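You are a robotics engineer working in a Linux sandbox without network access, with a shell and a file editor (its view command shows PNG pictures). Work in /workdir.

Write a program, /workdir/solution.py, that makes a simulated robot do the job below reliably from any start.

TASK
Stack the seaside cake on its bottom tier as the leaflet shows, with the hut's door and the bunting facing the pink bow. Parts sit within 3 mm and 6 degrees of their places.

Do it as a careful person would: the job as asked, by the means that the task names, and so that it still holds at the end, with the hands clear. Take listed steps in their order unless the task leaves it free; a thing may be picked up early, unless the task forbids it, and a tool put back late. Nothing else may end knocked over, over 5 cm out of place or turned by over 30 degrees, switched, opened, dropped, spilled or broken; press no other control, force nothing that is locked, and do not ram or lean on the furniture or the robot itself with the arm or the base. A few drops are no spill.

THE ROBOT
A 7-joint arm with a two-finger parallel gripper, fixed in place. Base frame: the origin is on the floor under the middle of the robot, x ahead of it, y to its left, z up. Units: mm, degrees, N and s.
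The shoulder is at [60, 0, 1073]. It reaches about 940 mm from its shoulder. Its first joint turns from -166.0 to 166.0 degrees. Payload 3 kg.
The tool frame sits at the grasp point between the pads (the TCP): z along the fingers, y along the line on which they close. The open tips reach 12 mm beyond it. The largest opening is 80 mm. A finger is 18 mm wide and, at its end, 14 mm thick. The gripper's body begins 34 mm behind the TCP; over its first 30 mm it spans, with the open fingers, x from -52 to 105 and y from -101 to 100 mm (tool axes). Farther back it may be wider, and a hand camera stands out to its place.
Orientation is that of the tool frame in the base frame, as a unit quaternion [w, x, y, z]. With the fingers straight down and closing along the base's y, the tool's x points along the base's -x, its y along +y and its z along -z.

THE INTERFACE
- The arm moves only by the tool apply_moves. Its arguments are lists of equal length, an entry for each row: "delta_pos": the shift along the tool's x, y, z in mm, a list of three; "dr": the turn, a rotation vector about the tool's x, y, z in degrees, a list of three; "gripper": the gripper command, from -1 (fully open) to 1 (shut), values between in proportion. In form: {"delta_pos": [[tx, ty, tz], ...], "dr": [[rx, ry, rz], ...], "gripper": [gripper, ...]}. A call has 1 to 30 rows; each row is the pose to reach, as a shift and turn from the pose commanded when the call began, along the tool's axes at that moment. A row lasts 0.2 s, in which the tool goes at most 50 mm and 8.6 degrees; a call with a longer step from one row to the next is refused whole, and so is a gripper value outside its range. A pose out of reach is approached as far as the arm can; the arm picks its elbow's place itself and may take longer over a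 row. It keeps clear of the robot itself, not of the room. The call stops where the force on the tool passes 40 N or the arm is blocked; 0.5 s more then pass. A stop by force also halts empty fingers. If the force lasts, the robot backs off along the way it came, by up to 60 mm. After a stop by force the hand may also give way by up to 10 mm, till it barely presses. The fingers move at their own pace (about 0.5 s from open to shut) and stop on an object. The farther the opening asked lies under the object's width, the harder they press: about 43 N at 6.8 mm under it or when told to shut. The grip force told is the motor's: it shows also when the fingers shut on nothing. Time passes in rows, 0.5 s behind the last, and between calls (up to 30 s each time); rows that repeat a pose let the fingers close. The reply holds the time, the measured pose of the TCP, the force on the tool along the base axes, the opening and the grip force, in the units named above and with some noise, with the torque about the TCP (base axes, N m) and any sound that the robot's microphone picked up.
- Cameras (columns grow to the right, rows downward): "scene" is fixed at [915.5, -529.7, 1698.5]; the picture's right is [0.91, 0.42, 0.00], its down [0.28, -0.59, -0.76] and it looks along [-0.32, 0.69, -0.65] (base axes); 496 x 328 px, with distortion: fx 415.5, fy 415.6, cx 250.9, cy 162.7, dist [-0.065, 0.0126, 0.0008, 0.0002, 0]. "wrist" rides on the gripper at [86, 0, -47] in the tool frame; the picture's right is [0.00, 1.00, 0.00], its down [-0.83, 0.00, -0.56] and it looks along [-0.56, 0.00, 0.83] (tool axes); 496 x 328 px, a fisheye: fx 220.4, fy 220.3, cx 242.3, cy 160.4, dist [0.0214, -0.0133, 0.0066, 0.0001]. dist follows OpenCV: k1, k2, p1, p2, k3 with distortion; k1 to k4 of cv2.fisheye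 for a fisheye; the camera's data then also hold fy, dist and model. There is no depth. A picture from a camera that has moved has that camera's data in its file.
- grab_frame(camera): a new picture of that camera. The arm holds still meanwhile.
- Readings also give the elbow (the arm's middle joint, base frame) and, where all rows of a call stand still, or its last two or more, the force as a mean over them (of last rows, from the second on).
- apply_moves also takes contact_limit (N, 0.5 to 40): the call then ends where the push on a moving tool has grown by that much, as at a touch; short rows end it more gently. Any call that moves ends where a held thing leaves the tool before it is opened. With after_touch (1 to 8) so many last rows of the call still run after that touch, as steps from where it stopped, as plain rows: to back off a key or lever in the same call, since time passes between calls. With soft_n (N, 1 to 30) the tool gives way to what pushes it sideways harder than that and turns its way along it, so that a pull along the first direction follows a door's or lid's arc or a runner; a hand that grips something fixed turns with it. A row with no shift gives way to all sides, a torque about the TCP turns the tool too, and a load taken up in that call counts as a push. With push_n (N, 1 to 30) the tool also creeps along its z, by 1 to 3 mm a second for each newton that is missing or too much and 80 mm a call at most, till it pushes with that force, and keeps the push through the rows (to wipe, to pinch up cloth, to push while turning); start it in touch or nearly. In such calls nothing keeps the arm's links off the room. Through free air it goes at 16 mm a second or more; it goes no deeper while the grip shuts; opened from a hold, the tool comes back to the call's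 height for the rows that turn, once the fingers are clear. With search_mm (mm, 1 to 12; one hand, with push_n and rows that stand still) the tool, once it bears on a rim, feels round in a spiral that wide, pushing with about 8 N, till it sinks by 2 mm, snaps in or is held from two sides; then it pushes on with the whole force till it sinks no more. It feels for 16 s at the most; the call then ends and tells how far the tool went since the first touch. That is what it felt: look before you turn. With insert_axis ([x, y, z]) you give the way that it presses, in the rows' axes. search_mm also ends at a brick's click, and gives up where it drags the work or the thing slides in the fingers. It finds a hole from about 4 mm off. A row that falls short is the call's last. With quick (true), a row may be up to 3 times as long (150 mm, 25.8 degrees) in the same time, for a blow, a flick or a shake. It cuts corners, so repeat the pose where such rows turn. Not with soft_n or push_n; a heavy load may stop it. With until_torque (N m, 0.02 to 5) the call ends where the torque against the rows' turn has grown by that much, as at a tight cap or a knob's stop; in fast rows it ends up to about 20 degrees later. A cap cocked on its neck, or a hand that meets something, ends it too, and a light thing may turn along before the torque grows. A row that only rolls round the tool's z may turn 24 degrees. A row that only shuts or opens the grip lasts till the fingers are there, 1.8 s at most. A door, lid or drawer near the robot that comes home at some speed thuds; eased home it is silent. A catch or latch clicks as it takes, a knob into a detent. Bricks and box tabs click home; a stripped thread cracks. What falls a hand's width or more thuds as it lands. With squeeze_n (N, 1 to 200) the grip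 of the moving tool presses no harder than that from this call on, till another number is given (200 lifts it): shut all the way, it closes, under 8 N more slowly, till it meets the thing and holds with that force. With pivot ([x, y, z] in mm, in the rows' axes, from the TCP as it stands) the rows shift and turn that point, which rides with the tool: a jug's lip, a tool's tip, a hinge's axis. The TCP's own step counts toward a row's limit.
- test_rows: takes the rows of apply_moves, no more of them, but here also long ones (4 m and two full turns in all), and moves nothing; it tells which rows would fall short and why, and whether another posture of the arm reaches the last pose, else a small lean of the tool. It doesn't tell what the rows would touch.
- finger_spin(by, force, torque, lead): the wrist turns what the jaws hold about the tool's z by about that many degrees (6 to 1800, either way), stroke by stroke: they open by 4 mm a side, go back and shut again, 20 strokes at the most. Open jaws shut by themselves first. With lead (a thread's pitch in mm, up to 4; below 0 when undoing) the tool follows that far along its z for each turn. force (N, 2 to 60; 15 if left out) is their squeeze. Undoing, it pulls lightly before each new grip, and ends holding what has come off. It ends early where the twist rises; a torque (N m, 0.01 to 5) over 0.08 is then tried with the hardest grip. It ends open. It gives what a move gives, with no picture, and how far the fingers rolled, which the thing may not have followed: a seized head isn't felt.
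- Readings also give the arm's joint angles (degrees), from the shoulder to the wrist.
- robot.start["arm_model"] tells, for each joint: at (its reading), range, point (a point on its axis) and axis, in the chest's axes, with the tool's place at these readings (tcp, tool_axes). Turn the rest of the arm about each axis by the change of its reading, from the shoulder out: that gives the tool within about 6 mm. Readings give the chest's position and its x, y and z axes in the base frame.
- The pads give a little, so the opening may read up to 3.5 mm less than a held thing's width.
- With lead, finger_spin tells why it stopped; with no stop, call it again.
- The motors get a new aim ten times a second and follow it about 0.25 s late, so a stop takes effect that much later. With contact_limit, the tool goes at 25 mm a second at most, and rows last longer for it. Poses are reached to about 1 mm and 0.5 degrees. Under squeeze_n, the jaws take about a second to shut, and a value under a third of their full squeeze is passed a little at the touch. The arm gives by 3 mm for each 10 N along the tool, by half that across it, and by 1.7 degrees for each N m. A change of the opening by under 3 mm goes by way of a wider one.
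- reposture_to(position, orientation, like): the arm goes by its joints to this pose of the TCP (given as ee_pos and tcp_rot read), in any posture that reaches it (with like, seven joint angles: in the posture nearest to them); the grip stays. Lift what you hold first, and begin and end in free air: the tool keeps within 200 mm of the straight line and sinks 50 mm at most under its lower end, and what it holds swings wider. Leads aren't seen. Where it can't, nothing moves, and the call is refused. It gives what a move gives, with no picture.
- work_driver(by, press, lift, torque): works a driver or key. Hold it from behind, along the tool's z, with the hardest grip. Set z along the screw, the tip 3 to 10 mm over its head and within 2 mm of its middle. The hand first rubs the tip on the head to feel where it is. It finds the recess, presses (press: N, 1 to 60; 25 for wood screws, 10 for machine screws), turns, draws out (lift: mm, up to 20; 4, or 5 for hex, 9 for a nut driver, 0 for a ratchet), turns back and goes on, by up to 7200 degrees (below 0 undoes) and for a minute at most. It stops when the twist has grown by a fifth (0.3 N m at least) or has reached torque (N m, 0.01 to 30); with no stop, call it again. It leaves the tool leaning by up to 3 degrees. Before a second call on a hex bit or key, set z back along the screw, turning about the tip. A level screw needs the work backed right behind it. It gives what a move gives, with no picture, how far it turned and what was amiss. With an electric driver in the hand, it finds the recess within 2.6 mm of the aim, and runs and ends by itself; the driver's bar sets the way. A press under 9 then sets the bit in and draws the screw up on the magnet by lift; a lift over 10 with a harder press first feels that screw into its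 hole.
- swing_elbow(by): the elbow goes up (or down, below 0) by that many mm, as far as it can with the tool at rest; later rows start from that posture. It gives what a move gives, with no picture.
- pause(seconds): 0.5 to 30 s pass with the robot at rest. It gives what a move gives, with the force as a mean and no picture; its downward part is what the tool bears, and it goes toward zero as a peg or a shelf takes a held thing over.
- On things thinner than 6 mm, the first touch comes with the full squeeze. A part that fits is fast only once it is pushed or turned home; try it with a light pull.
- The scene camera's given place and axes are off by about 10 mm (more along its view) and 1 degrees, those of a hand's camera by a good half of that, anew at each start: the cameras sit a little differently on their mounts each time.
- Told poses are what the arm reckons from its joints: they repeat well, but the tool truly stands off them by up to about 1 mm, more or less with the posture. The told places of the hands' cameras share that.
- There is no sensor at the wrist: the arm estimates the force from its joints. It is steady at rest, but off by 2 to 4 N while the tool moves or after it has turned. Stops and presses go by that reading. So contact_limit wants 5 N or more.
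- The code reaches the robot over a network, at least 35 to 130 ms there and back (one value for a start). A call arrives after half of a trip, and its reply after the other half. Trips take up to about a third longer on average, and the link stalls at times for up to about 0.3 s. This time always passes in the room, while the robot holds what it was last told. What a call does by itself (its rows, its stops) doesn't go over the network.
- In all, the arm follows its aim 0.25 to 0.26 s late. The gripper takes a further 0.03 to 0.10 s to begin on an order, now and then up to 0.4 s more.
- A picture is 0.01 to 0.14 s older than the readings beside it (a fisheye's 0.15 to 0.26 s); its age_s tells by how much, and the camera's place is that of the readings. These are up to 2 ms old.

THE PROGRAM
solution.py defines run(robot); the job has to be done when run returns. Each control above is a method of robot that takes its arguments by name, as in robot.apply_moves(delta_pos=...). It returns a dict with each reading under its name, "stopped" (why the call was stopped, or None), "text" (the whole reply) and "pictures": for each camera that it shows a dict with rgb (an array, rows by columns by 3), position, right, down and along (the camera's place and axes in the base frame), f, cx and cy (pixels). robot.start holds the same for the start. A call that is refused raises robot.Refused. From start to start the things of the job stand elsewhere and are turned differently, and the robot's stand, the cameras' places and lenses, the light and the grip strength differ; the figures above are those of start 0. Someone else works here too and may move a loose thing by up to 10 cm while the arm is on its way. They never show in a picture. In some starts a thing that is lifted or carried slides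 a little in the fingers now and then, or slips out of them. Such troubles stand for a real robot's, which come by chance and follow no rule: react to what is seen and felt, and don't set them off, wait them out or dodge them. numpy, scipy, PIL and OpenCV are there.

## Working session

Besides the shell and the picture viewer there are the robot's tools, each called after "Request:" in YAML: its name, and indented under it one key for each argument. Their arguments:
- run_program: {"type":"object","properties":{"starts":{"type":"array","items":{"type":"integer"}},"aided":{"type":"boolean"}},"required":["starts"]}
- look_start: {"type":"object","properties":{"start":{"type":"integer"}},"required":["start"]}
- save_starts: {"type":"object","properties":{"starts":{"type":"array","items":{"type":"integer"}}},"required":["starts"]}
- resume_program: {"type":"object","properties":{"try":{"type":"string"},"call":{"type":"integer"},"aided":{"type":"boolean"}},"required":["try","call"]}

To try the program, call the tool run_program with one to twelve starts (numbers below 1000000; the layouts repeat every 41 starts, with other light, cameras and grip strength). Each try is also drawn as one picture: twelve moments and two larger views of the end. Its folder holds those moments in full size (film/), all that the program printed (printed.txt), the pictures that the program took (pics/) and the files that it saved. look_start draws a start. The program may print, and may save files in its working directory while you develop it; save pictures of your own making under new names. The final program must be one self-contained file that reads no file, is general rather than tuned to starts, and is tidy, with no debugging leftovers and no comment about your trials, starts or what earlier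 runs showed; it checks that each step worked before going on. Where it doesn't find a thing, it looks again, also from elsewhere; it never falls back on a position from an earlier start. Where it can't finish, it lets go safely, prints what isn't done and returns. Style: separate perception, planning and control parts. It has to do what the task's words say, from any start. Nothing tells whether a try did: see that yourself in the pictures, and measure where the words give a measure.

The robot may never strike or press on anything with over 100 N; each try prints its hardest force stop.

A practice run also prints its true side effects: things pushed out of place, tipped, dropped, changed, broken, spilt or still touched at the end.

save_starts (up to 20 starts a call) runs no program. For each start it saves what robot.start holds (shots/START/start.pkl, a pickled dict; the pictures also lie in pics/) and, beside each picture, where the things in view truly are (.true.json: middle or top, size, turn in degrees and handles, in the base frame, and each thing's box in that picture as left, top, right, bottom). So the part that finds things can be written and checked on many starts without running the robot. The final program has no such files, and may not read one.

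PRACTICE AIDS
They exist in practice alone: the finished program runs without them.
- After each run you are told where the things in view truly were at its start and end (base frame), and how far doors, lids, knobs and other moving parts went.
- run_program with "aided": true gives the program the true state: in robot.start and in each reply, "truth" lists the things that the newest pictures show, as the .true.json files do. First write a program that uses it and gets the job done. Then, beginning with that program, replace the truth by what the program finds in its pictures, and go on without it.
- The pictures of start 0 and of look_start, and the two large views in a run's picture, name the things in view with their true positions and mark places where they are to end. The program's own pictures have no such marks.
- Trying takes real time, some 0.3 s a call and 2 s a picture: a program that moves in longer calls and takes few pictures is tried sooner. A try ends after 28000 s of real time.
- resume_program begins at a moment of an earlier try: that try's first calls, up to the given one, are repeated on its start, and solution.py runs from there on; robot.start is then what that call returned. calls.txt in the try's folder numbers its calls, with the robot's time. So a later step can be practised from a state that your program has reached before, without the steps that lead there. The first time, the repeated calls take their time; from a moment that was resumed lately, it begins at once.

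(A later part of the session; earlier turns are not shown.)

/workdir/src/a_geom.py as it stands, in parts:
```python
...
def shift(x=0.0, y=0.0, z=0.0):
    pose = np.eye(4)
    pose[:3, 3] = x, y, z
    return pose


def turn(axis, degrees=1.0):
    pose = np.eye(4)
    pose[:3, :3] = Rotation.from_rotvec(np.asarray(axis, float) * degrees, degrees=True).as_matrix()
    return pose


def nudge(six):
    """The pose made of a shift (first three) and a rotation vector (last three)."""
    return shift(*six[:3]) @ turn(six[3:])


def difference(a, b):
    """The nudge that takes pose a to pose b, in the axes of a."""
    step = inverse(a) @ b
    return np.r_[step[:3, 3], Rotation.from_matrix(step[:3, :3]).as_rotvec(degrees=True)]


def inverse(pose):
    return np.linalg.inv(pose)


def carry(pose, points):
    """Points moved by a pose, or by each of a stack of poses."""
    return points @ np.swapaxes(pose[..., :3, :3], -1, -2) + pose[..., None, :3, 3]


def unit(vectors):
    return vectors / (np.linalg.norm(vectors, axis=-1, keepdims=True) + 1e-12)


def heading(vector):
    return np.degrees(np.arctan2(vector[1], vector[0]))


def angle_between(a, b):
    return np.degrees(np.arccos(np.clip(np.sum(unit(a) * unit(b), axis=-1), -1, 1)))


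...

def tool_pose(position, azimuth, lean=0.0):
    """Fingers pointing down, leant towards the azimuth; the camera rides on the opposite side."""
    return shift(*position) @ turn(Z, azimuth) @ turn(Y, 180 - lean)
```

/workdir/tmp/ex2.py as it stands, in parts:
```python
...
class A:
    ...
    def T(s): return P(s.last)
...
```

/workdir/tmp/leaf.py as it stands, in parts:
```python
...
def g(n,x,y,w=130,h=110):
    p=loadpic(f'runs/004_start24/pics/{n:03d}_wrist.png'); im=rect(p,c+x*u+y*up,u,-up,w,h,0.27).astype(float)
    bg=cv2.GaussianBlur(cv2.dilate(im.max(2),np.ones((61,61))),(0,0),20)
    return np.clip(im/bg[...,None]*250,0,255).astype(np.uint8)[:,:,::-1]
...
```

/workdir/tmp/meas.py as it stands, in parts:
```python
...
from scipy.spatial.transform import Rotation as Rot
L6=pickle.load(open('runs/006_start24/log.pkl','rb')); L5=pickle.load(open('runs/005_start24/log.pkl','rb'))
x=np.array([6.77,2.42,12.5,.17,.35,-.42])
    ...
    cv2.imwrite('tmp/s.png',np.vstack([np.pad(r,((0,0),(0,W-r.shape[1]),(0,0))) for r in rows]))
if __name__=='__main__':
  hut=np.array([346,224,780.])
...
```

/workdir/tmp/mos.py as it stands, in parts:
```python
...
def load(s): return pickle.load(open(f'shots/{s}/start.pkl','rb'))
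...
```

View /workdir/tmp/s.png

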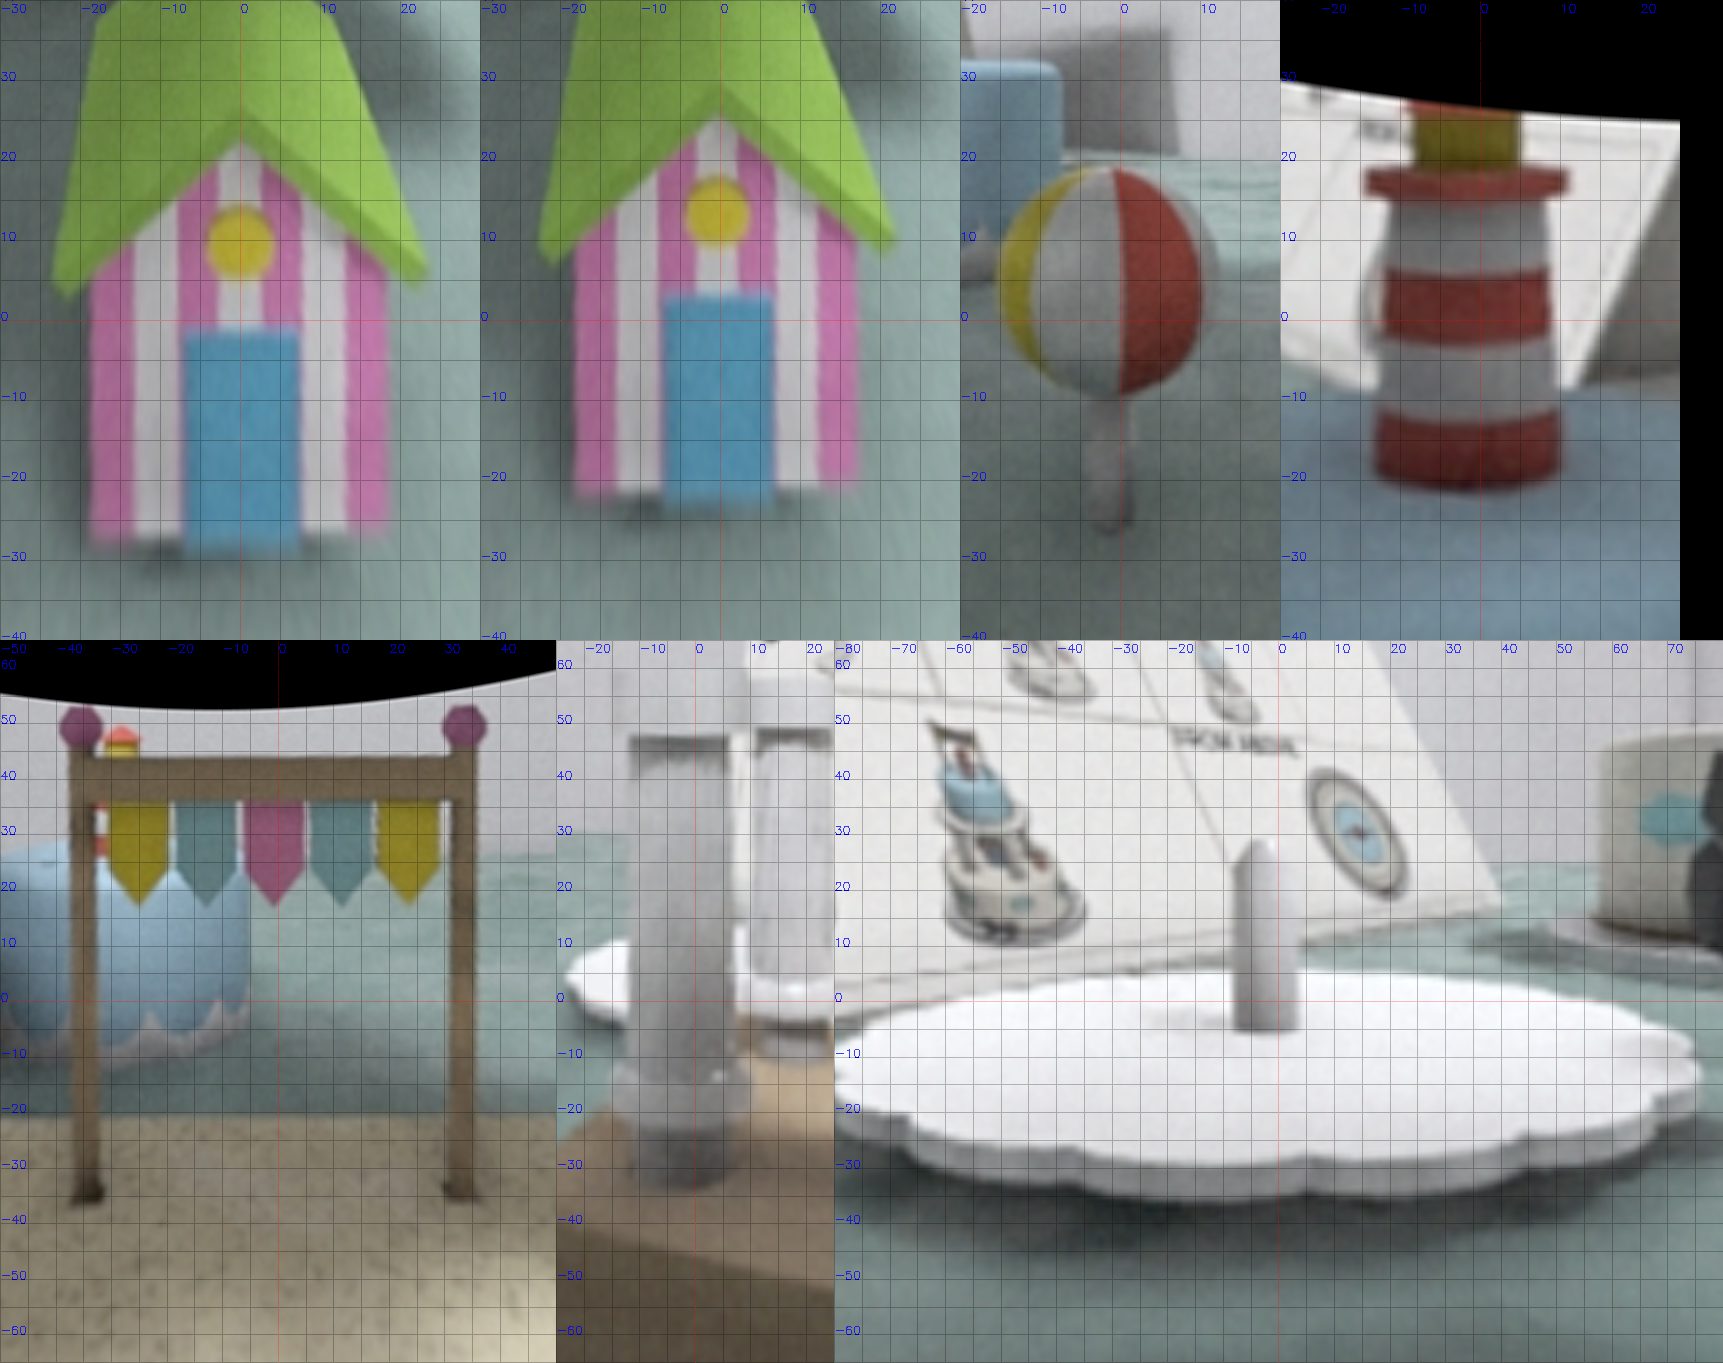

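```bash
cd /workdir; cat > src/b_shapes.py <<'E'

# ----------------------------------------------------------------------------
# Shapes: every thing is a union of convex solids, with marks drawn on them
# ----------------------------------------------------------------------------

# log(red / green) and log(blue / green) in white light, and their spread
COLOURS = {
    "white": (0.0, 0.0, 0.045), "table": (-0.21, -0.06, 0.06), "sky": (-0.2, 0.12, 0.06),
    "lime": (-0.27, -0.8, 0.17), "pink": (0.5, 0.36, 0.17), "blue": (-0.55, 0.18, 0.14),
    "red": (0.85, -0.1, 0.22), "yellow": (0.12, -1.05, 0.22), "wood": (0.23, -0.3, 0.1),
    "foam": (0.04, -0.19, 0.06),
}
COLOUR_INDEX = {name: i for i, name in enumerate(COLOURS)}


def circle(radius, centre, sides=32, u=X, v=Y):
    angles = np.linspace(0, 2 * np.pi, sides, endpoint=False)[:, None]
    return np.asarray(centre) + radius * (np.cos(angles) * u + np.sin(angles) * v)


def lathe(profile, x=0.0, y=0.0, sides=32):
    """Corners of an upright turned solid with this (radius, height) profile."""
    return np.vstack([circle(radius, (x, y, z), sides) for radius, z in profile])


def box(xs, ys, zs):
    return np.array(list(itertools.product(xs, ys, zs)), float)


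def prism(outline, ys):
    """Corners of an (x, z) outline drawn out along y."""
    return np.array([(x, y, z) for x, z in outline for y in ys], float)


def sphere(radius, centre, longitudes=range(0, 360, 30), rings=7):
    down, around = np.meshgrid(np.linspace(0, np.pi, rings), np.radians(list(longitudes)))
    rays = np.stack([np.sin(down) * np.cos(around), np.sin(down) * np.sin(around), np.cos(down)], -1)
    return np.asarray(centre) + radius * rays.reshape(-1, 3)


class Solid:
    def __init__(self, corners, colour="white", weight=1.0):
        """The weight is how much the solid's edges count when it is fitted to a picture."""
        self.hull = ConvexHull(corners)
        self.planes = np.unique(self.hull.equations.round(5) + 0.0, axis=0)
        self.corners = corners[self.hull.vertices]
        self.centre = (self.corners.min(0) + self.corners.max(0)) / 2
        self.radius = np.linalg.norm(self.corners - self.centre, axis=1).max()
        self.colour, self.weight = COLOUR_INDEX[colour], weight

    def edges(self):
        """Each edge's ends and the normals of the two faces that meet in it."""
        normals = self.hull.equations[:, :3]
        for i, (triangle, neighbours) in enumerate(zip(self.hull.simplices, self.hull.neighbors)):
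            for k, j in enumerate(neighbours):
                if j > i and normals[i] @ normals[j] < 0.99999:
                    yield *self.hull.points[np.delete(triangle, k)], normals[i], normals[j], self.weight

    def distance(self, points):
        """A lower bound of the distance to the solid, negative inside."""
        return (points @ self.planes[:, :3].T + self.planes[:, 3]).max(-1)

    def blocks(self, eye, points):
        """Whether the solid lies between the eye and each point."""
        start = self.planes[:, :3] @ eye + self.planes[:, 3] + 0.15
        slope = (points - eye) @ self.planes[:, :3].T + 1e-9
        crossing = -start / slope
        enter = np.where(slope < 0, crossing, 0).max(1)
        leave = np.where(slope > 0, crossing, 1).min(1)
        return np.maximum(enter, 0) < np.minimum(leave, 1)


@dataclass
class Mark:
    """A closed line on a face: the rim of a hole, or a painted patch."""
    outline: np.ndarray
    normal: np.ndarray
    weight: float = 1.0
    colour: str = ""

    def edges(self):
        for a, b in zip(self.outline, np.roll(self.outline, -1, axis=0)):
            yield a, b, self.normal, self.normal, self.weight


class Shape:
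    """Solids and marks, sampled along their edges and over their surface."""

    def __init__(self, solids, marks=(), step=1.5):
        self.solids, self.marks, self.step = solids, marks, step
        self.corners = np.vstack([solid.corners for solid in solids])
        self.corners = self.corners[ConvexHull(self.corners).vertices]
        self.centre = (self.corners.min(0) + self.corners.max(0)) / 2
        self.radius = np.linalg.norm(self.corners - self.centre, axis=1).max()
        self._sample_edges()
        self._sample_surface()

    def distance(self, points):
        return np.min([solid.distance(points) for solid in self.solids], axis=0)

    def _sample_edges(self):
        rows = []
        for source in [*self.solids, *self.marks]:
            for a, b, first, second, weight in source.edges():
                length = np.linalg.norm(b - a)
                count = max(1, round(length / self.step))
                rows += [np.r_[a + (b - a) * (k + 0.5) / count, unit(b - a), first, second,
                               weight * length / count / self.step, isinstance(source, Mark)] for k in range(count)]
        rows = np.array(rows)
        rows = rows[(self.distance(rows[:, :3]) > -0.15) & (rows[:, 12] > 0)]
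        self.edge_points, self.tangents, self.first, self.second = np.split(rows[:, :12], 4, axis=1)
        self.edge_weights, self.drawn = rows[:, 12], rows[:, 13] > 0
        self.sharp = self.drawn | (np.sum(self.first * self.second, axis=1) < 0.8)

    def _sample_surface(self, count=400):
        random = np.random.default_rng(0)
        faces = np.vstack([solid.hull.points[solid.hull.simplices] for solid in self.solids])
        normals = np.vstack([solid.hull.equations[:, :3] for solid in self.solids])
        colours = np.concatenate([[solid.colour] * len(solid.hull.simplices) for solid in self.solids])
        areas = np.linalg.norm(np.cross(faces[:, 1] - faces[:, 0], faces[:, 2] - faces[:, 0]), axis=1)
        picks = random.choice(len(faces), 4 * count, p=areas / areas.sum())
        points = np.einsum("nk,nkd->nd", random.dirichlet(np.ones(3), len(picks)), faces[picks])
        bare = np.flatnonzero(self.distance(points + 0.3 * normals[picks]) > 0.1)[:count]
        self.skin, self.skin_normals, self.skin_colours = points[bare], normals[picks[bare]], colours[picks[bare]]
        for mark in self.marks:
            if mark.colour:
                near = (self.skin > mark.outline.min(0) - 0.7 * np.abs(mark.normal)).all(1) \
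                    & (self.skin < mark.outline.max(0) + 0.7 * np.abs(mark.normal)).all(1)
                self.skin_colours[near] = COLOUR_INDEX[mark.colour]

E
cat > tmp/models.py <<'E'
def rect_xz(x0,x1,z0,z1,y): return np.array([(x0,y,z0),(x1,y,z0),(x1,y,z1),(x0,y,z1)],float)
def m_tier(a=38,rb=8.9,sq=5.3,bx=69,rs=3.2,R=88,f=4,Rb=109,hb=6):
    holes=[Mark(circle(rb,(x,y,80)),Z,3) for x in (-a,a) for y in (-a,a)]
    holes+=[Mark(np.array([(-sq,-sq,80),(sq,-sq,80),(sq,sq,80),(-sq,sq,80.)]),Z,3),Mark(circle(rs,(bx,0,80),16),Z,6)]
    return Shape([Solid(lathe([(R,hb),(R,80-f)]+[(R-f+f*np.cos(t),80-f+f*np.sin(t)) for t in np.radians([30,60,90])],sides=72),weight=.3),Solid(lathe([(Rb,0),(Rb,hb)],sides=72),weight=.3)],holes,step=2)
def m_hut(w=18,d=16,zb=15,ex=22.4,ez=51.5,top=70,ry=18,th=3,peg=4.7,dw=7,dh=25,wz=52,wr=4):
    sl=unit(np.array([ex,ez-top])); n=np.array([sl[1],-sl[0]]); e2=np.array([ex,ez])+th*n; t2=top-th/sl[0]
    zw=t2+(e2[1]-t2)*w/e2[0]
    S=[Solid(prism([(-w,zb),(w,zb),(w,zw),(0,t2),(-w,zw)],(-d,d)),'pink'),Solid(box((-peg,peg),(-peg,peg),(0,zb)))]
    S+=[Solid(prism([(0,top),(s*ex,ez),(s*e2[0],e2[1]),(0,t2)],(-ry,ry)),'lime') for s in (-1,1)]
    M=[Mark(rect_xz(-dw,dw,zb,zb+dh,-d-.5),-Y,1,'blue'),Mark(circle(wr,(0,-d-.5,wz),16,X,Z),-Y,1,'yellow')]
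    M+=[Mark(rect_xz(s*w*3/7,s*w*5/7,zb,zw,-d),-Y,.5,'white') for s in (-1,1)]
    return Shape(S,M)
def m_ball(r=14,zc=31,rp=2.9):
    S=[Solid(sphere(r,(0,0,zc),np.linspace(45*k,45*k+45,4),13),['red','white','yellow','white'][k%4]) for k in range(8)]
    return Shape(S+[Solid(lathe([(rp-1,0),(rp,1.5),(rp,zc-r+1)],sides=16))])
def m_pillar(rs=9,rc=13,zc=103,rk=12,k0=36,k1=43,rp=8.5,rh=5.5,H=115):
    km=(k0+k1)/2
    return Shape([Solid(lathe([(rp-1.5,0),(rp,2),(rp,k0)])),Solid(lathe([(rk-2,k0),(rk-.5,k0+1.2),(rk,km),(rk-.5,k1-1.2),(rk-2,k1)]),weight=.5),Solid(lathe([(rs,k1),(rs,zc)])),Solid(lathe([(rc,zc),(rc,H)]))],[Mark(circle(rh,(0,0,H),24),Z,2)])
def m_plate(R=70.5,dn=2.5,z0=8,z1=13,rs=6,zs=41,ph=0.):
    S=[]
    for k in range(16):
        t=np.linspace(-1,1,7); an=np.radians(ph+22.5*k+11.25*t); rr=R-dn*(1-np.cos(t*np.pi/2))
        S.append(np.array([(r*np.cos(a),r*np.sin(a),z) for r,a in zip(rr,an) for z in (z0,z1)]))
    return Shape([Solid(s) for s in S]+[Solid(lathe([(R-dn,z0),(R-dn,z1)],sides=16)@turn(Z,ph+11.25)[:3,:3].T,weight=0),Solid(lathe([(rs,z1),(rs,zs),(1.5,47)],sides=24))],step=2)
def m_top(R=47,H=62,f=4,hx=34,rh=2.7,r0=11.5,r1=10,zg=96,rg=12.5,hg=3,rl=6.5,zl=107,rr=8.5):
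    S=[Solid(lathe([(R,0),(R,H-f)]+[(R-f+f*np.cos(t),H-f+f*np.sin(t)) for t in np.radians([30,60,90])],sides=48),'sky',.7)]
    for k in range(4): S.append(Solid(lathe([(r0+(r1-r0)*j/4,H+(zg-H)*j/4) for j in (k,k+1)],sides=24),['red','white'][k%2]))
    S+=[Solid(lathe([(rg,zg),(rg,zg+hg)],sides=24),'red'),Solid(lathe([(rl,zg+hg),(rl,zl)],sides=16),'yellow',.5),Solid(lathe([(rr,zl),(0,112)],sides=16),'red')]
    return Shape(S,[Mark(circle(rh,(x,0,H),16),Z,5) for x in (-hx,hx)])
def m_arch(hx=34,rl=2.2,z0=92,z1=100,t=2.2,zk=105,rk=3.9,fw=5.3,fp=12,f1=80,f2=73,fy=0.):
    S=[Solid(box((-hx,hx),(-t,t),(z0,z1)),'wood')]
    for x in (-hx,hx): S+=[Solid(lathe([(rl,0),(rl,zk-3)],x,sides=16),'wood'),Solid(sphere(rk,(x,0,zk)),'pink')]
    for k,c in enumerate(['yellow','blue','pink','blue','yellow']):
        x=fp*(k-2); S.append(Solid(prism([(x-fw,z0),(x+fw,z0),(x+fw,f1),(x,f2),(x-fw,f1)],(fy-.4,fy+.4)),c,.5))
    return Shape(S)
def m_foam(w=75,y0=-95,y1=25,h=24): return Shape([Solid(box((-w,w),(y0,y1),(0,h)),'foam')],step=4)
def m_block(w=57,d=57,h=30): return Shape([Solid(box((-w,w),(-d,d),(0,h)),'wood')],step=4)
def m_leaf(w=210,y0=-96.5,y1=50,H=265): return Shape([Solid(prism([(y0,0),(y1,H),(y1+3,H-1),(y0+4,0)],(-w,w))[:,[1,0,2]])],step=8)
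E
cat > src/d_view.py <<'E'

# ----------------------------------------------------------------------------
# Perception: pictures, and shapes fitted to them
# ----------------------------------------------------------------------------

class Optics:
    """What has been learnt about the hand camera: its true seat and its colour cast."""

    def __init__(self):
        self.correction = np.eye(4)
        self.cast = np.zeros(2)


class View:
    """A hand camera's picture, with the tool's pose and opening when it was taken."""

    def __init__(self, picture, tool, opening, optics):
        self.tool, self.opening, self.optics = tool, opening, optics
        self.told = shift(*picture["position"])
        axes = np.stack([picture["right"], picture["down"], picture["along"]], axis=1)
        self.told[:3, :3] = Rotation.from_matrix(axes).as_matrix()
        self.focal = np.array([picture["f"], picture["fy"]])
        self.middle = np.array([picture["cx"], picture["cy"]])
        self.dist = np.array(picture["dist"], float)
        rgb = picture["rgb"].astype(np.float32)
        red, green, blue = cv2.split(rgb)
        self.tones = cv2.merge([(red + green + blue) / 3, 0.7 * (red - green), 0.7 * (blue - green)])
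        logs = np.log(cv2.GaussianBlur(rgb, (0, 0), 0.8) + 6)
        self.chroma = logs[..., [0, 2]] - logs[..., [1]]
        self.usable = self._usable()
        self._colours, self._colours_cast = None, None

    @property
    def pose(self):
        return self.told @ self.optics.correction

    @property
    def eye(self):
        return self.pose[:3, 3]

    def _usable(self):
        """Pixels inside the lens's image circle."""
        rows, columns = np.indices(self.tones.shape[:2])
        inside = np.hypot(columns - self.middle[0], rows - self.middle[1]) < 0.95 * self.tones.shape[1] / 2
        return cv2.erode(inside.astype(np.float32), np.ones((5, 5)), borderValue=0)

    def project(self, points, camera=None):
        camera = self.pose if camera is None else camera
        local = (points - camera[:3, 3]) @ camera[:3, :3]
        off = np.hypot(local[..., 0], local[..., 1]) + 1e-9
        angle = np.minimum(np.arctan2(off, local[..., 2]), 1.5)
        bent = angle * np.polyval(np.r_[self.dist[::-1], 1], angle ** 2)
        return self.middle + self.focal * local[..., :2] * (bent / off)[..., None]

    def rays(self, pixels):
        plane = (pixels - self.middle) / self.focal
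        bent = np.linalg.norm(plane, axis=-1, keepdims=True) + 1e-9
        angle = bent
        for _ in range(4):
            angle = bent / np.polyval(np.r_[self.dist[::-1], 1], angle ** 2)
        return np.concatenate([plane / bent * np.sin(angle), np.cos(angle)], -1) @ self.pose[:3, :3].T

    def on_plane(self, pixels, height):
        """Where the pixels' rays meet a level plane; rays that hardly fall are left out."""
        rays = self.rays(pixels)
        rays = rays[rays[:, 2] < -0.25]
        return self.eye + rays * (height - self.eye[2]) / rays[:, 2:]

    @property
    def colours(self):
        """For each pixel, the chance of each of COLOURS."""
        if self._colours_cast is not self.optics.cast:
            centres, spreads = np.split(np.array(list(COLOURS.values()), np.float32), [2], axis=1)
            gaps = np.sum(((self.chroma - self.optics.cast)[..., None, :] - centres) ** 2, -1) / spreads.T ** 2
            chances = (1 + gaps / 6) ** -4 / spreads.T
            self._colours = (chances / chances.sum(-1, keepdims=True)).astype(np.float32)
            self._colours_cast = self.optics.cast
        return self._colours

    def index(self, pixels):
        height, width = self.usable.shape
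        whole = np.rint(pixels).astype(int)
        return np.clip(whole[..., 1], 0, height - 1), np.clip(whole[..., 0], 0, width - 1)

    def sees(self, points, screens):
        """Which points are in the picture and hidden neither by the fingers nor by the (shape, pose) screens."""
        seen = self.usable[self.index(self.project(points))] > 0
        fingers = [(FINGER, self.tool @ turn(Z, side) @ shift(y=self.opening / 2)) for side in (0, 180)]
        for shape, pose in [*fingers, *screens]:
            back = inverse(pose)
            eye, local = carry(back, self.eye[None])[0], carry(back, points)
            rays = unit(local - eye)
            for solid in shape.solids:
                near = seen & (np.linalg.norm(np.cross(rays, solid.centre - eye), axis=1) < solid.radius)
                if near.any():
                    seen[near] = ~solid.blocks(eye, local[near] - 0.5 * rays[near])
        return seen


class Outline:
    """The edges that a shape should show in a view, and the picture's edges across each of them."""

    def __init__(self, shape, pose, view, screens, reach, drawn_only=False):
        self.view = view
        rays = unit(shape.edge_points - carry(inverse(pose), view.eye[None]))
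        first, second = np.sum(rays * shape.first, axis=1), np.sum(rays * shape.second, axis=1)
        shown = (first * second < 0) | (shape.sharp & (np.minimum(first, second) < -0.1))
        shown = np.flatnonzero(shown & shape.drawn if drawn_only else shown)
        shown = shown[view.sees(carry(pose, shape.edge_points[shown]), [(shape, pose), *screens])]
        tangents = np.where(shape.sharp[:, None], shape.tangents, unit(np.cross(shape.first + shape.second, rays)))
        self.points = shape.edge_points[shown]
        self.pixels = view.project(carry(pose, self.points))
        along = view.project(carry(pose, self.points + 0.1 * tangents[shown])) - self.pixels
        self.weights = shape.edge_weights[shown] * np.minimum(np.linalg.norm(along, axis=1) * 10 * shape.step / 3, 1)
        self.normals = unit(along) @ np.array([[0, 1], [-1, 0]])
        if len(shown):
            self._find_edges(unit(along), reach)

    def _find_edges(self, along, reach):
        steps = np.arange(-reach - 2, reach + 2.1, 0.5)
        line = self.pixels[:, None] + steps[:, None] * self.normals[:, None]
        profile = sum(cv2.remap(self.view.tones, (line + side * along[:, None]).astype(np.float32), None,
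                                cv2.INTER_LINEAR, borderMode=cv2.BORDER_REPLICATE) for side in (-1, 0, 1)) / 3
        slope = (profile[:, 3:-1] - profile[:, 1:-3] + profile[:, 4:] - profile[:, :-4]) / 3
        size = np.linalg.norm(slope, axis=2)
        before, here, after = size[:, :-2], size[:, 1:-1], size[:, 2:]
        peak = (here > before) & (here >= after)
        self.offsets = steps[3:-3] + 0.25 * (before - after) / np.minimum(before - 2 * here + after, -1e-6) * peak
        floor = 2.5 + 0.025 * profile[:, 3:-3, 0]
        self.strengths = peak * here ** 3 / (here ** 3 + floor ** 3)

    def misses(self, pose):
        """How far across its edge each point has moved at another pose, in pixels."""
        return np.sum((self.view.project(carry(pose, self.points)) - self.pixels) * self.normals, axis=1)

    def match(self, misses, blur):
        """How well each point sits on an edge, and where that edge is."""
        votes = self.strengths * np.exp(-0.5 * ((self.offsets - misses[:, None]) / blur) ** 2)
        total = votes.sum(1)
        return total, (votes * self.offsets).sum(1) / (total + 1e-9)


def outlines(shape, pose, views, screens, reach, drawn_only=False):
    found = [Outline(shape, pose, view, screens, reach, drawn_only) for view in views]
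    return [outline for outline in found if len(outline.points)]


def edge_support(shape, pose, views, screens=(), drawn_only=False):
    """The share of the shape's visible edges that the pictures show in the right place."""
    found = outlines(shape, pose, views, screens, 2, drawn_only)
    hits = sum(line.weights @ np.minimum(line.match(np.zeros(len(line.points)), 0.8)[0], 1) for line in found)
    return hits / (sum(line.weights.sum() for line in found) + 3)


def fit(shape, pose, views, freedom, screens=(), frame=None, blurs=(4, 2.5, 1.5, 1, 0.7), expected=None):
    """Moves a shape until its edges lie on those of the pictures.

    freedom: how far it may plausibly be from the expected pose, along and about the axes of the frame
    (by default the base's axes at the shape's middle). blurs: the search's width in pixels, stage by stage.
    """
    expected = pose if expected is None else expected
    frame = shift(*carry(expected, shape.centre[None])[0]) if frame is None else frame
    local = inverse(frame) @ expected
    state = difference(frame, pose @ inverse(local))
    stiffness = np.diag(1 / np.square(freedom))
    for blur in blurs:
        found = outlines(shape, frame @ nudge(state) @ local, views, screens, int(2.5 * blur + 1.5))
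        for _ in range(3):
            probes = [frame @ nudge(state + 0.01 * step) @ local for step in np.vstack([np.zeros(6), np.eye(6)])]
            normal, gradient = stiffness.copy(), -stiffness @ state
            for line in found:
                misses, *moved = [line.misses(probe) for probe in probes]
                slopes = (np.array(moved) - misses) / 0.01
                total, targets = line.match(misses, blur)
                weights = line.weights * total / (total + 0.25) / blur ** 2
                normal += (slopes * weights) @ slopes.T
                gradient += (slopes * weights) @ (targets - misses)
            state = state + np.linalg.solve(normal, gradient)
    return frame @ nudge(state) @ local

E
cat > tmp/dev.py <<'E'
import pickle,sys,time
for f in ('src/a_geom.py','src/b_shapes.py','tmp/models.py','src/d_view.py'): exec(open('/workdir/'+f).read())
FINGER=Shape([Solid(box((-10,10),(0,15),(-13,13))),Solid(np.vstack([box((-10,10),(2,20),(-8,)),box((-12,12),(14,42),(-34,))]))],step=5)
def Pose(r):
    q=r['tcp_rot']; T=shift(*r['ee_pos']); T[:3,:3]=Rotation.from_quat([*q[1:],q[0]]).as_matrix(); return T
MOUNT=np.eye(4); MOUNT[:3,:3]=Rotation.from_matrix(np.array([[0,1,0],[-.827,0,-.562],[-.562,0,.827]]).T).as_matrix(); MOUNT[:3,3]=86,0,-47.5
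def mkviews(run,O):
    out=[]
    for t,r in pickle.load(open(f'/workdir/runs/{run}/log.pkl','rb')):
        if 'wrist' not in r['pictures']: out.append(None); continue
        v=View(r['pictures']['wrist'],np.eye(4),r.get('reading',{}).get('gripper_width',80),O); v.tool=v.told@inverse(MOUNT); v.rgb=r['pictures']['wrist']['rgb']; v.tag=t; out.append(v)
    return out
def overlay(v,items,size=400,pad=12,screens=(),box_=None):
    ls=[Outline(s,p,v,screens,2) for s,p in items]; px=np.vstack([l.pixels for l in ls if len(l.points)] or [np.array([[0,0],[496,328.]])])
    lo,hi=px.min(0)-pad,px.max(0)+pad
    if box_ is not None: lo,hi=np.array(box_[:2]),np.array(box_[2:])
    c=(lo+hi)/2; k=size/(hi-lo).max()
    M=np.array([[-k,0,size/2+k*c[0]],[0,-k,size/2+k*c[1]]])
    im=cv2.warpAffine(v.rgb[:,:,::-1],M,(size,size),flags=cv2.INTER_CUBIC)
    for l in ls:
        if not len(l.points): continue
        t=l.match(np.zeros(len(l.points)),0.8)[0]
        for q,g in zip(l.pixels@M[:,:2].T+M[:,2],t): cv2.circle(im,(int(q[0]*16),int(q[1]*16)),14,(255,0,0) if g>0.4 else (0,0,255),-1,cv2.LINE_AA,4)
    return im
def sheet(ims,cols,f='/workdir/tmp/s.png'):
    ims=list(ims)
    while len(ims)%cols: ims.append(ims[0]*0)
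    cv2.imwrite(f,np.vstack([np.hstack(ims[i:i+cols]) for i in range(0,len(ims),cols)]))
def at(x,y,z,yaw): return shift(x,y,z)@turn(Z,yaw)
def show(T): return 'p %s yaw %.2f tilt %.2f'%(T[:3,3].round(2),heading(T[:3,0]),angle_between(T[:3,2],Z))
E
cat > tmp/t1.py <<'E'
exec(open('/workdir/tmp/dev.py').read())
O=Optics(); O.correction=nudge([6.77,2.42,12.6,.17,.35,-.42])
V=mkviews('006_start24',O); W=mkviews('005_start24',O); U=mkviews('004_start24',O)
F=[5,5,5,.01,.01,5]
J=[('tier',m_tier,at(507,367,740.6,-128.4),[V[1],V[2],V[7]],F),('hut',m_hut,at(346,224,740,-63),V[7:9],F),('ball',m_ball,at(788,79,740,-177),[V[22],V[23],V[17]],F),
('top',m_top,at(732,259,740,4),V[18:22]+[V[24]],F),('arch',m_arch,at(658,114,744,-45),V[13:18],[5,5,5,3,3,3]),('plate',m_plate,at(335,594,740,56),W[7:12],F),('pillar',m_pillar,at(238,417,744,0),[W[12],W[13],U[10]],[5,5,5,2,2,.01]),
('foam',m_foam,at(658,114,740,-45),V[13:18],F),('block',m_block,at(283,417,740,-45),[W[12],W[13],U[10]],F),('leaf',m_leaf,at(582,655,740,-41),[U[0],U[5],U[8],U[11]],F)]
if __name__=='__main__':
  ims=[]
  for n,m,p,vs,fr in J:
    t=time.time(); s=m(); t1=time.time(); q=fit(s,p,vs,fr); print(n,len(s.edge_points),show(q),round(edge_support(s,q,vs),2),round(t1-t,2),round(time.time()-t1,2))
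    ims+=[overlay(v,[(s,q)],360) for v in (vs[0],vs[-1])]
  sheet(ims,5)
E
python3 tmp/t1.py
```

```text
tier 5276 p [506.7  366.92 741.69] yaw -128.37 tilt 0.00 0.83 0.19 0.18
hut 937 p [346.2  223.1  740.24] yaw -62.03 tilt 0.00 0.64 0.03 0.09
ball 1520 p [787.82  79.32 739.77] yaw -177.33 tilt 0.00 0.69 0.07 0.12
top 4400 p [732.36 257.67 740.29] yaw 4.32 tilt 0.00 0.54 0.15 0.32
arch 2947 p [660.18 114.7  744.79] yaw -44.54 tilt 2.01 0.68 0.1 0.26
plate 1528 p [335.75 591.87 745.94] yaw 56.83 tilt 0.00 0.28 0.07 0.34
pillar 3096 p [236.15 414.45 745.21] yaw -0.01 tilt 1.38 0.51 0.1 0.09
foam 296 p [661.39 115.56 740.94] yaw -44.52 tilt 0.00 0.61 0.01 0.08
block 256 p [282.16 416.18 741.12] yaw -44.59 tilt 0.00 0.5 0.01 0.04
leaf 364 p [584.94 656.63 745.13] yaw -40.09 tilt 0.01 0.56 0.01 0.05
```

View /workdir/tmp/s.png

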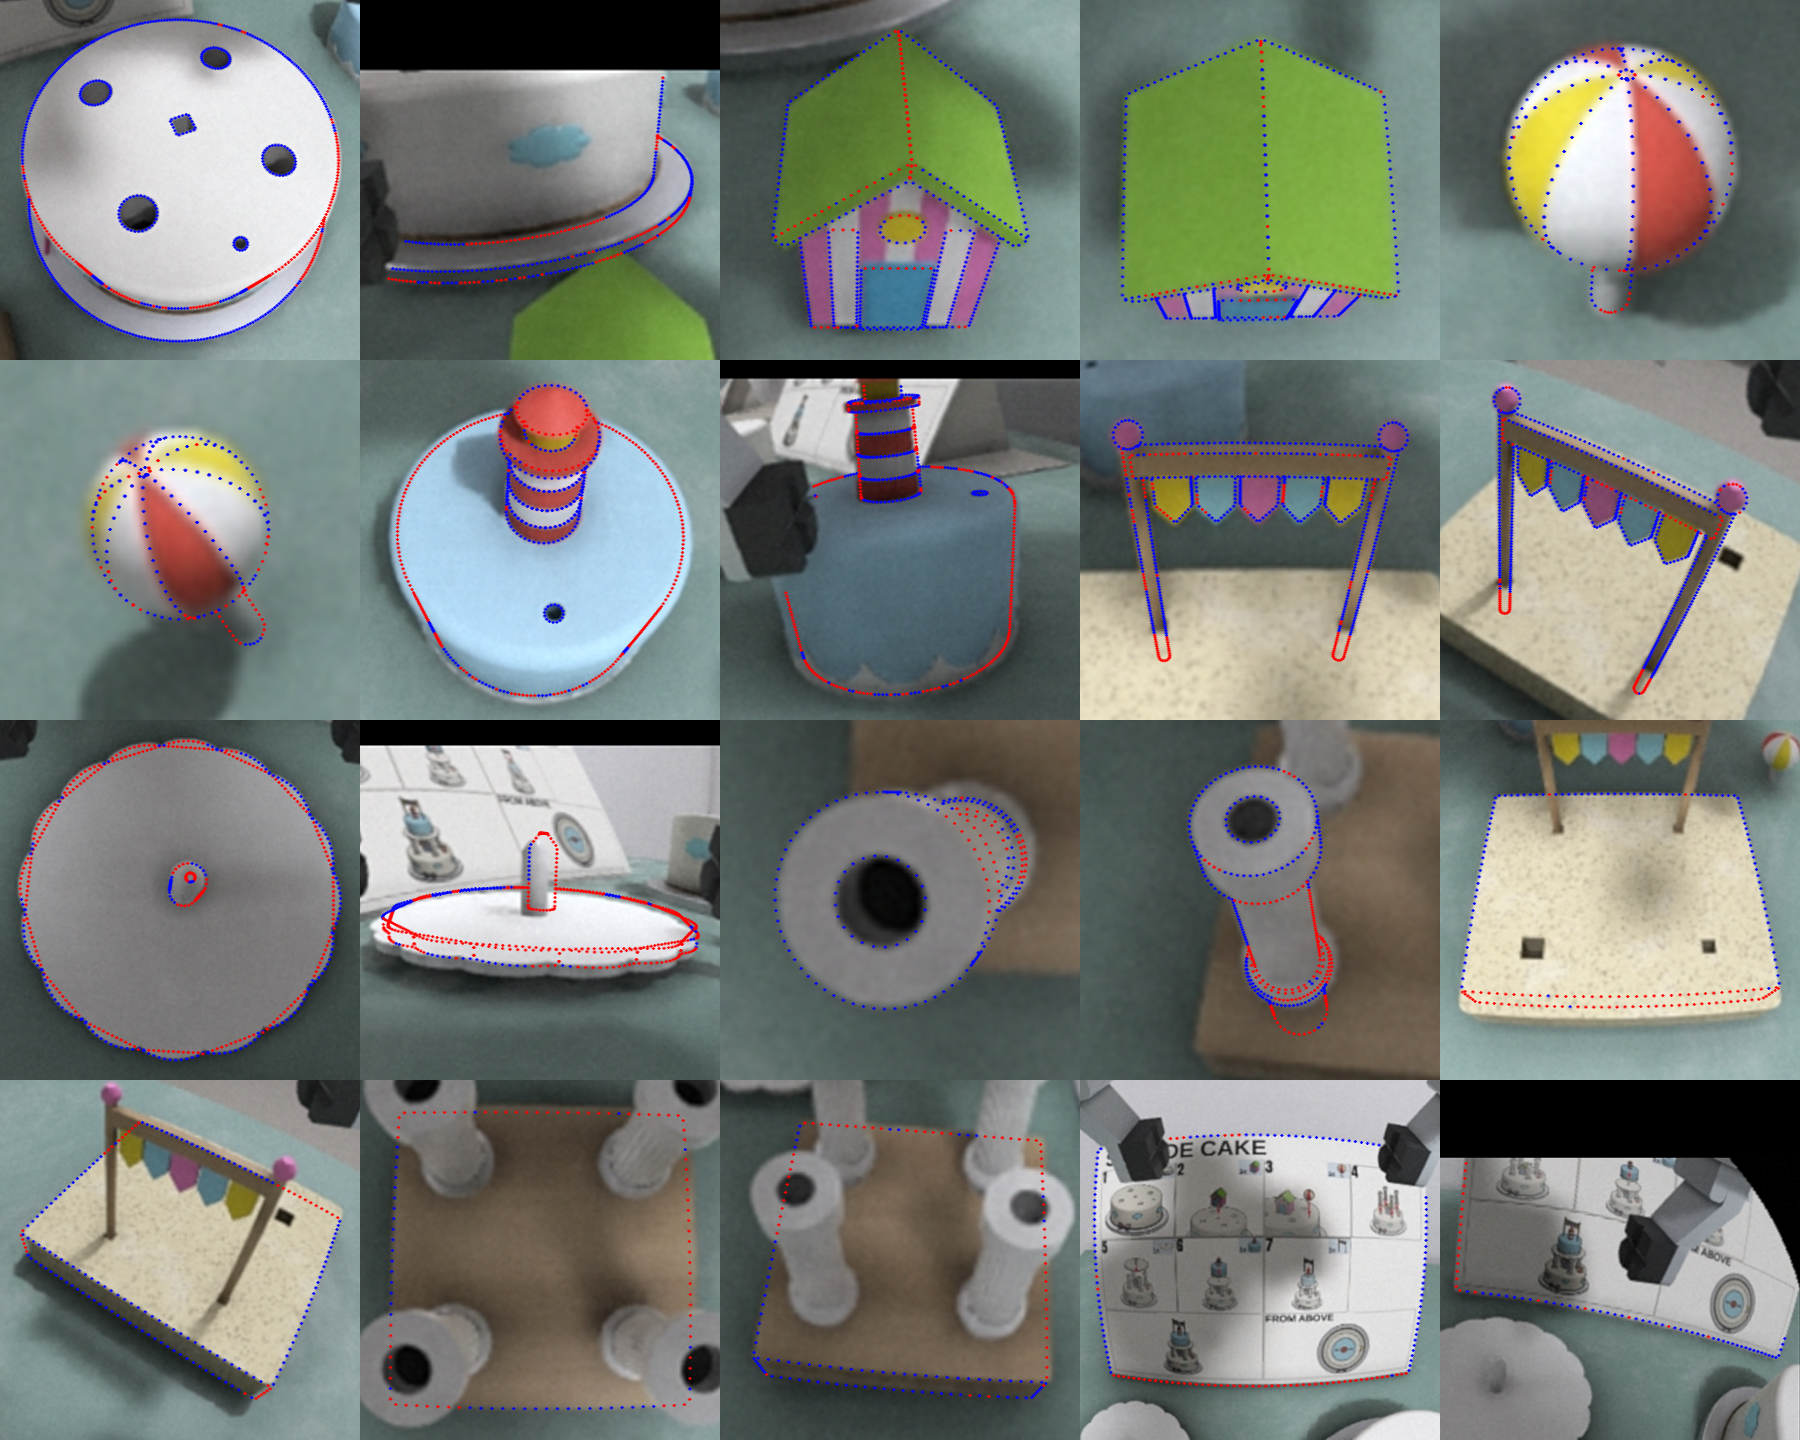

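```bash
cd /workdir; cat > tmp/ex3.py <<'E'
import pickle
FINGER=Shape([Solid(box((-10,10),(0,15),(-13,13))),Solid(np.vstack([box((-10,10),(2,20),(-8,)),box((-12,12),(14,42),(-34,))]))],step=5)
def P(r):
    q=r['tcp_rot']; T=shift(*r['ee_pos']); T[:3,:3]=Rotation.from_quat([*q[1:],q[0]]).as_matrix(); return T
def at(x,y,z,yaw): return shift(x,y,z)@turn(Z,yaw)
def show(T): return 'p %s yaw %.2f tilt %.2f'%(T[:3,3].round(2),heading(T[:3,0]),angle_between(T[:3,2],Z))
class A:
    def __init__(s,robot,g=-1):
        s.r=robot; s.last=robot.start; s.g=g; s.log=[]; s.aim=P(robot.start); s.O=Optics(); s.O.correction=nudge([6.77,2.42,12.6,.17,.35,-.42])
    @property
    def T(s): return P(s.last)
    def rep(s,tag):
        l=s.last; print(tag,'t',l['t'],l['ee_pos'],'F',l['contact_force'],'w',l['gripper_width'],l['gripper_force'],'j',np.round(l['joint angles']).astype(int), l['stopped'] or '', {k:v for k,v in l.items() if k not in KNOWN} or '')
    def go(s,T,g=None,step=40,hold=0,quiet=True,**kw):
        if g is not None: s.g=g
        for _ in range(3):
            d=difference(s.aim,T); n=int(max(np.linalg.norm(d[:3])/step,np.linalg.norm(d[3:])/8))+1
            f=([(i+1)/n for i in range(n)]+[1]*hold)[:30]
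            s.last=s.r.apply_moves(delta_pos=[list(d[:3]*k) for k in f],dr=[list(d[3:]*k) for k in f],gripper=[s.g]*len(f),**kw)
            s.aim=s.aim@nudge(d*f[-1])
            if s.last['stopped'] or 'push_n' in kw: s.aim=s.T; quiet=False; break
            if f[-1]==1: break
        if not quiet or np.linalg.norm(s.T[:3,3]-T[:3,3])>2: s.rep('go %s'%T[:3,3].round(1))
    def repost(s,T,like=None):
        q=Rotation.from_matrix(T[:3,:3]).as_quat(); kw={} if like is None else {'like':list(like)}
        s.last=s.r.reposture_to(position=list(T[:3,3]),orientation=[q[3],*q[:3]],**kw); s.aim=T
    def grip(s,g,**kw): s.go(s.aim,g,hold=5,quiet=False,**kw)
    def snap(s,tag,cam='wrist'):
        r=s.r.grab_frame(camera=cam); s.log.append((tag,dict(r,**{'reading':s.last}))); pickle.dump(s.log,open('log.pkl','wb'))
        if cam=='wrist': return View(r['pictures']['wrist'],s.T,s.last['gripper_width'],s.O)
    def at(s,p,az,tilt,tag):
        s.go(tool_pose(p,az,tilt),hold=2); return s.snap(tag)
    def up(s,d,**k): s.go(shift(z=d)@s.aim,**k)
KNOWN={'stopped','text','t','ee_pos','tcp_rot','contact_force','ft_torque','gripper_width','gripper_force','joint angles','elbow','chest position','chest axes','pictures','truth','mean force',"joints allow a turn about the tool's z of"}
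E
cat src/a_geom.py src/b_shapes.py tmp/models.py src/d_view.py tmp/kin.py tmp/ex3.py > tmp/base3.py; cp tmp/base3.py solution.py; cat >> solution.py <<'E'
def run(robot):
    a=A(robot)
    a.repost(tool_pose([330,450,1000],60))
    for p,az,t in (([283,417,900],45,0),([283,417,900],135,0),([283,417,900],-45,0),([300,430,910],45,-25),([250,380,930],45,0)): a.at(p,az,t,'pil')
    a.go(tool_pose([335,594,950],60))
    for p,az,t in (([335,594,850],150,0),([335,594,850],60,-20),([335,594,850],-30,0),([300,594,810],0,0)): a.at(p,az,t,'plate')
    a.go(tool_pose([335,594,830],-10))
    a.go(tool_pose([335,594,770],-10),hold=2,step=15); a.snap('plate')
    a.grip(1); a.snap('plate_held'); a.up(30,step=10,hold=4,quiet=False); a.snap('plate_held'); a.up(250)
    a.go(tool_pose([500,200,1200],0)); home=a.last['joint angles']
    c=np.array(robot.start['pictures']['scene']['position']); G=tool_pose([690,-280,1480],-58,130)
    a.repost(G); a.rep('show'); a.go(a.aim,hold=3); a.snap('under','scene')
    a.go(a.aim@turn(Y,-50),hold=3); a.snap('under','scene'); a.go(a.aim@turn(Y,-25),hold=3); a.snap('under','scene')
    a.repost(tool_pose([500,200,1200],0),home)
    a.go(tool_pose([335,594,1000],-10)); a.go(tool_pose([335,594,785],-10),hold=2); a.snap('plate_held')
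    a.go(tool_pose([335,594,765],-10),step=4,contact_limit=5); a.grip(-1); a.up(200)
    a.go(tool_pose([732,259,1000],0)); a.go(tool_pose([732.3,257.7,880],0)); a.go(tool_pose([732.3,257.7,823],0),hold=4,step=15,quiet=False); a.snap('top')
    a.grip(1); a.snap('top_held'); a.up(30,step=10,hold=4,quiet=False); a.snap('top_held'); a.up(250)
    a.go(tool_pose([500,200,1200],0)); home=a.last['joint angles']
    G=tool_pose([680,-260,1450],-58,130)
    a.repost(G); a.rep('show'); a.go(a.aim,hold=3); a.snap('under','scene')
    a.go(a.aim@turn(Y,-25),hold=3); a.snap('under','scene')
    a.repost(tool_pose([500,200,1200],0),home); a.go(tool_pose([732.3,257.7,840],0),hold=2); a.snap('top_held')
    a.go(tool_pose([732.3,257.7,818],0),step=4,contact_limit=5); a.grip(-1); a.up(200)
    for g in (-1,-.5,0,.5,1): a.grip(g); a.snap('fingers')
E
```

```text
(no output)
```

Request:
run_program:
  starts: [24]
  aided: true

```text
start 24: the program ran to its end; ended at 119 s after 74 calls; force stops 0; side effects: none; picture: runs/008_start24/film.png
truly, at the start (base frame, mm): bottom tier middle [506.0, 368.0, 780.0], turned -129.0 degrees; cake pillar middle [238.0, 417.0, 801.0], turned -45.0 degrees; cake pillar middle [283.0, 372.0, 801.0], turned -45.0 degrees; cake pillar middle [283.0, 462.0, 801.0], turned -45.0 degrees; cake pillar middle [328.0, 417.0, 801.0], turned -45.0 degrees; separator plate middle [335.0, 594.0, 763.0], turned 56.0 degrees; top tier middle [732.0, 259.0, 796.0], turned 4.0 degrees; beach hut middle [346.0, 224.0, 775.0], turned -63.0 degrees; beach ball middle [788.0, 79.0, 762.0], turned -177.0 degrees; bunting arch middle [658.0, 114.0, 799.0], turned -45.0 degrees; leaflet middle [582.0, 655.0, 873.0], turned -41.0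 degrees
truly, at the end (base frame, mm): bottom tier middle [506.0, 368.0, 780.0], turned -129.0 degrees; cake pillar middle [238.0, 417.0, 801.0], turned -45.0 degrees; cake pillar middle [283.0, 372.0, 801.0], turned -45.0 degrees; cake pillar middle [283.0, 462.0, 801.0], turned -45.0 degrees; cake pillar middle [328.0, 417.0, 801.0], turned -45.0 degrees; separator plate middle [334.0, 594.0, 763.0], turned 59.0 degrees; top tier middle [733.0, 258.0, 796.0], turned 3.0 degrees; beach hut middle [346.0, 224.0, 775.0], turned -63.0 degrees; beach ball middle [788.0, 79.0, 762.0], turned -177.0 degrees; bunting arch middle [658.0, 114.0, 799.0], turned -45.0 degrees
commanded pose now lies on the row's line, as far along as the tool got"}
go [334.6 594.3 770.4] t 69.9 [334.6, 594.2, 770.3] F [-0.1, -0.7, 0.1] w 80.1 0.2 j [ 68  44  -3 101   3  35  73]  
go [ 732.  259. 1000.] t 75.2 [730.4, 256.0, 1000.1] F [0.3, -0.9, -0.5] w 80.1 0.2 j [ 31  35 -14  80   9  66  17]  
go [732.3 257.7 880. ] t 76.6 [730.8, 255.5, 879.7] F [-0.4, 0.0, 1.0] w 80.1 0.0 j [ 30  43 -12  85  10  54  16]  
go [732.3 257.7 823. ] t 78.8 [730.9, 255.7, 823.2] F [-0.2, 0.3, -0.3] w 80.1 0.1 j [ 29  48 -11  84  11  49  16]  
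go [732.3 257.7 823. ] t 81.1 [730.8, 255.8, 823.1] F [-0.3, 0.2, 0.1] w 21.3 41.2 j [ 29  48 -11  84  11  48  16]  
go [732.3 257.7 853. ] t 83.3 [730.8, 255.5, 853.2] F [0.3, -1.2, -1.5] w 21.3 41.8 j [ 30  45 -11  85  10  51  16]  
go [ 732.3  257.7 1103. ] t 85.4 [729.9, 254.9, 1102.7] F [1.6, 0.0, -1.8] w 21.3 40.7 j [ 30  32 -14  69   8  80  18]  
go [ 500.  200. 1200.] t 87.6 [497.5, 198.0, 1199.4] F [0.0, -0.7, -2.0] w 21.3 40.8 j [ 36 -15 -11 116  -3  79  27]  
show t 92.3 [680.0, -260.3, 1450.0] F [-2.9, -0.8, -2.0] w 21.3 40.7 j [  82  -24  -85  107 -161   78  119]  
go [ 680. -260. 1450.] t 94.6 [679.9, -257.9, 1451.3] F [-2.2, -1.2, -1.2] w 21.3 40.5 j [  83  -25  -86  107 -164   80  119]  {'out of reach, approached as far as the arm can': 'row 1 (row 1: joint 5, 7 at its end (1 is at the shoulder); short by 2.0 mm and 4.0 degrees)'}
go [732.3 257.7 818. ] t 104.8 [732.3, 257.8, 823.4] F [0.4, 1.1, -1.6] w 21.3 41.3 j [27 48 -7 84  7 48 17] stopped in row 6: the force on the tool changed by as much as was asked; the commanded pose now lies on the row's line, as far along as the tool got {'stopped in row 6': "the force on the tool changed by as much as was asked; the commanded pose now lies on the row's line, as far along as the tool got"}
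go [732.3 257.8 823.4] t 107.0 [732.4, 258.0, 823.5] F [-0.1, 0.7, -0.5] w 79.5 0.1 j [27 48 -8 83  7 49 17]  
go [ 732.3  257.8 1023.4] t 110.3 [733.4, 257.6, 1023.2] F [-1.4, 0.4, -0.9] w 79.5 0.2 j [27 34 -8 76  5 70 19]  
go [ 732.3  257.8 1023.4] t 112.2 [733.4, 257.6, 1023.2] F [-1.2, 0.5, -0.6] w 59.6 0.1 j [27 34 -8 76  5 70 19]  
go [ 732.3  257.8 1023.4] t 114.3 [733.4, 257.5, 1023.2] F [-1.3, 0.5, -0.4] w 39.5 0.0 j [27 34 -8 76  5 70 19]  
go [ 732.3  257.8 1023.4] t 116.4 [733.4, 257.6, 1023.2] F [-1.3, 0.2, -0.4] w 19.6 0.1 j [27 34 -8 76  5 70 19]  
go [ 732.3  257.8 1023.4] t 118.5 [733.4, 257.6, 1023.2] F [-1.4, 0.1, -0.5] w 0.0 31.3 j [27 34 -8 76  5 70 19]
```

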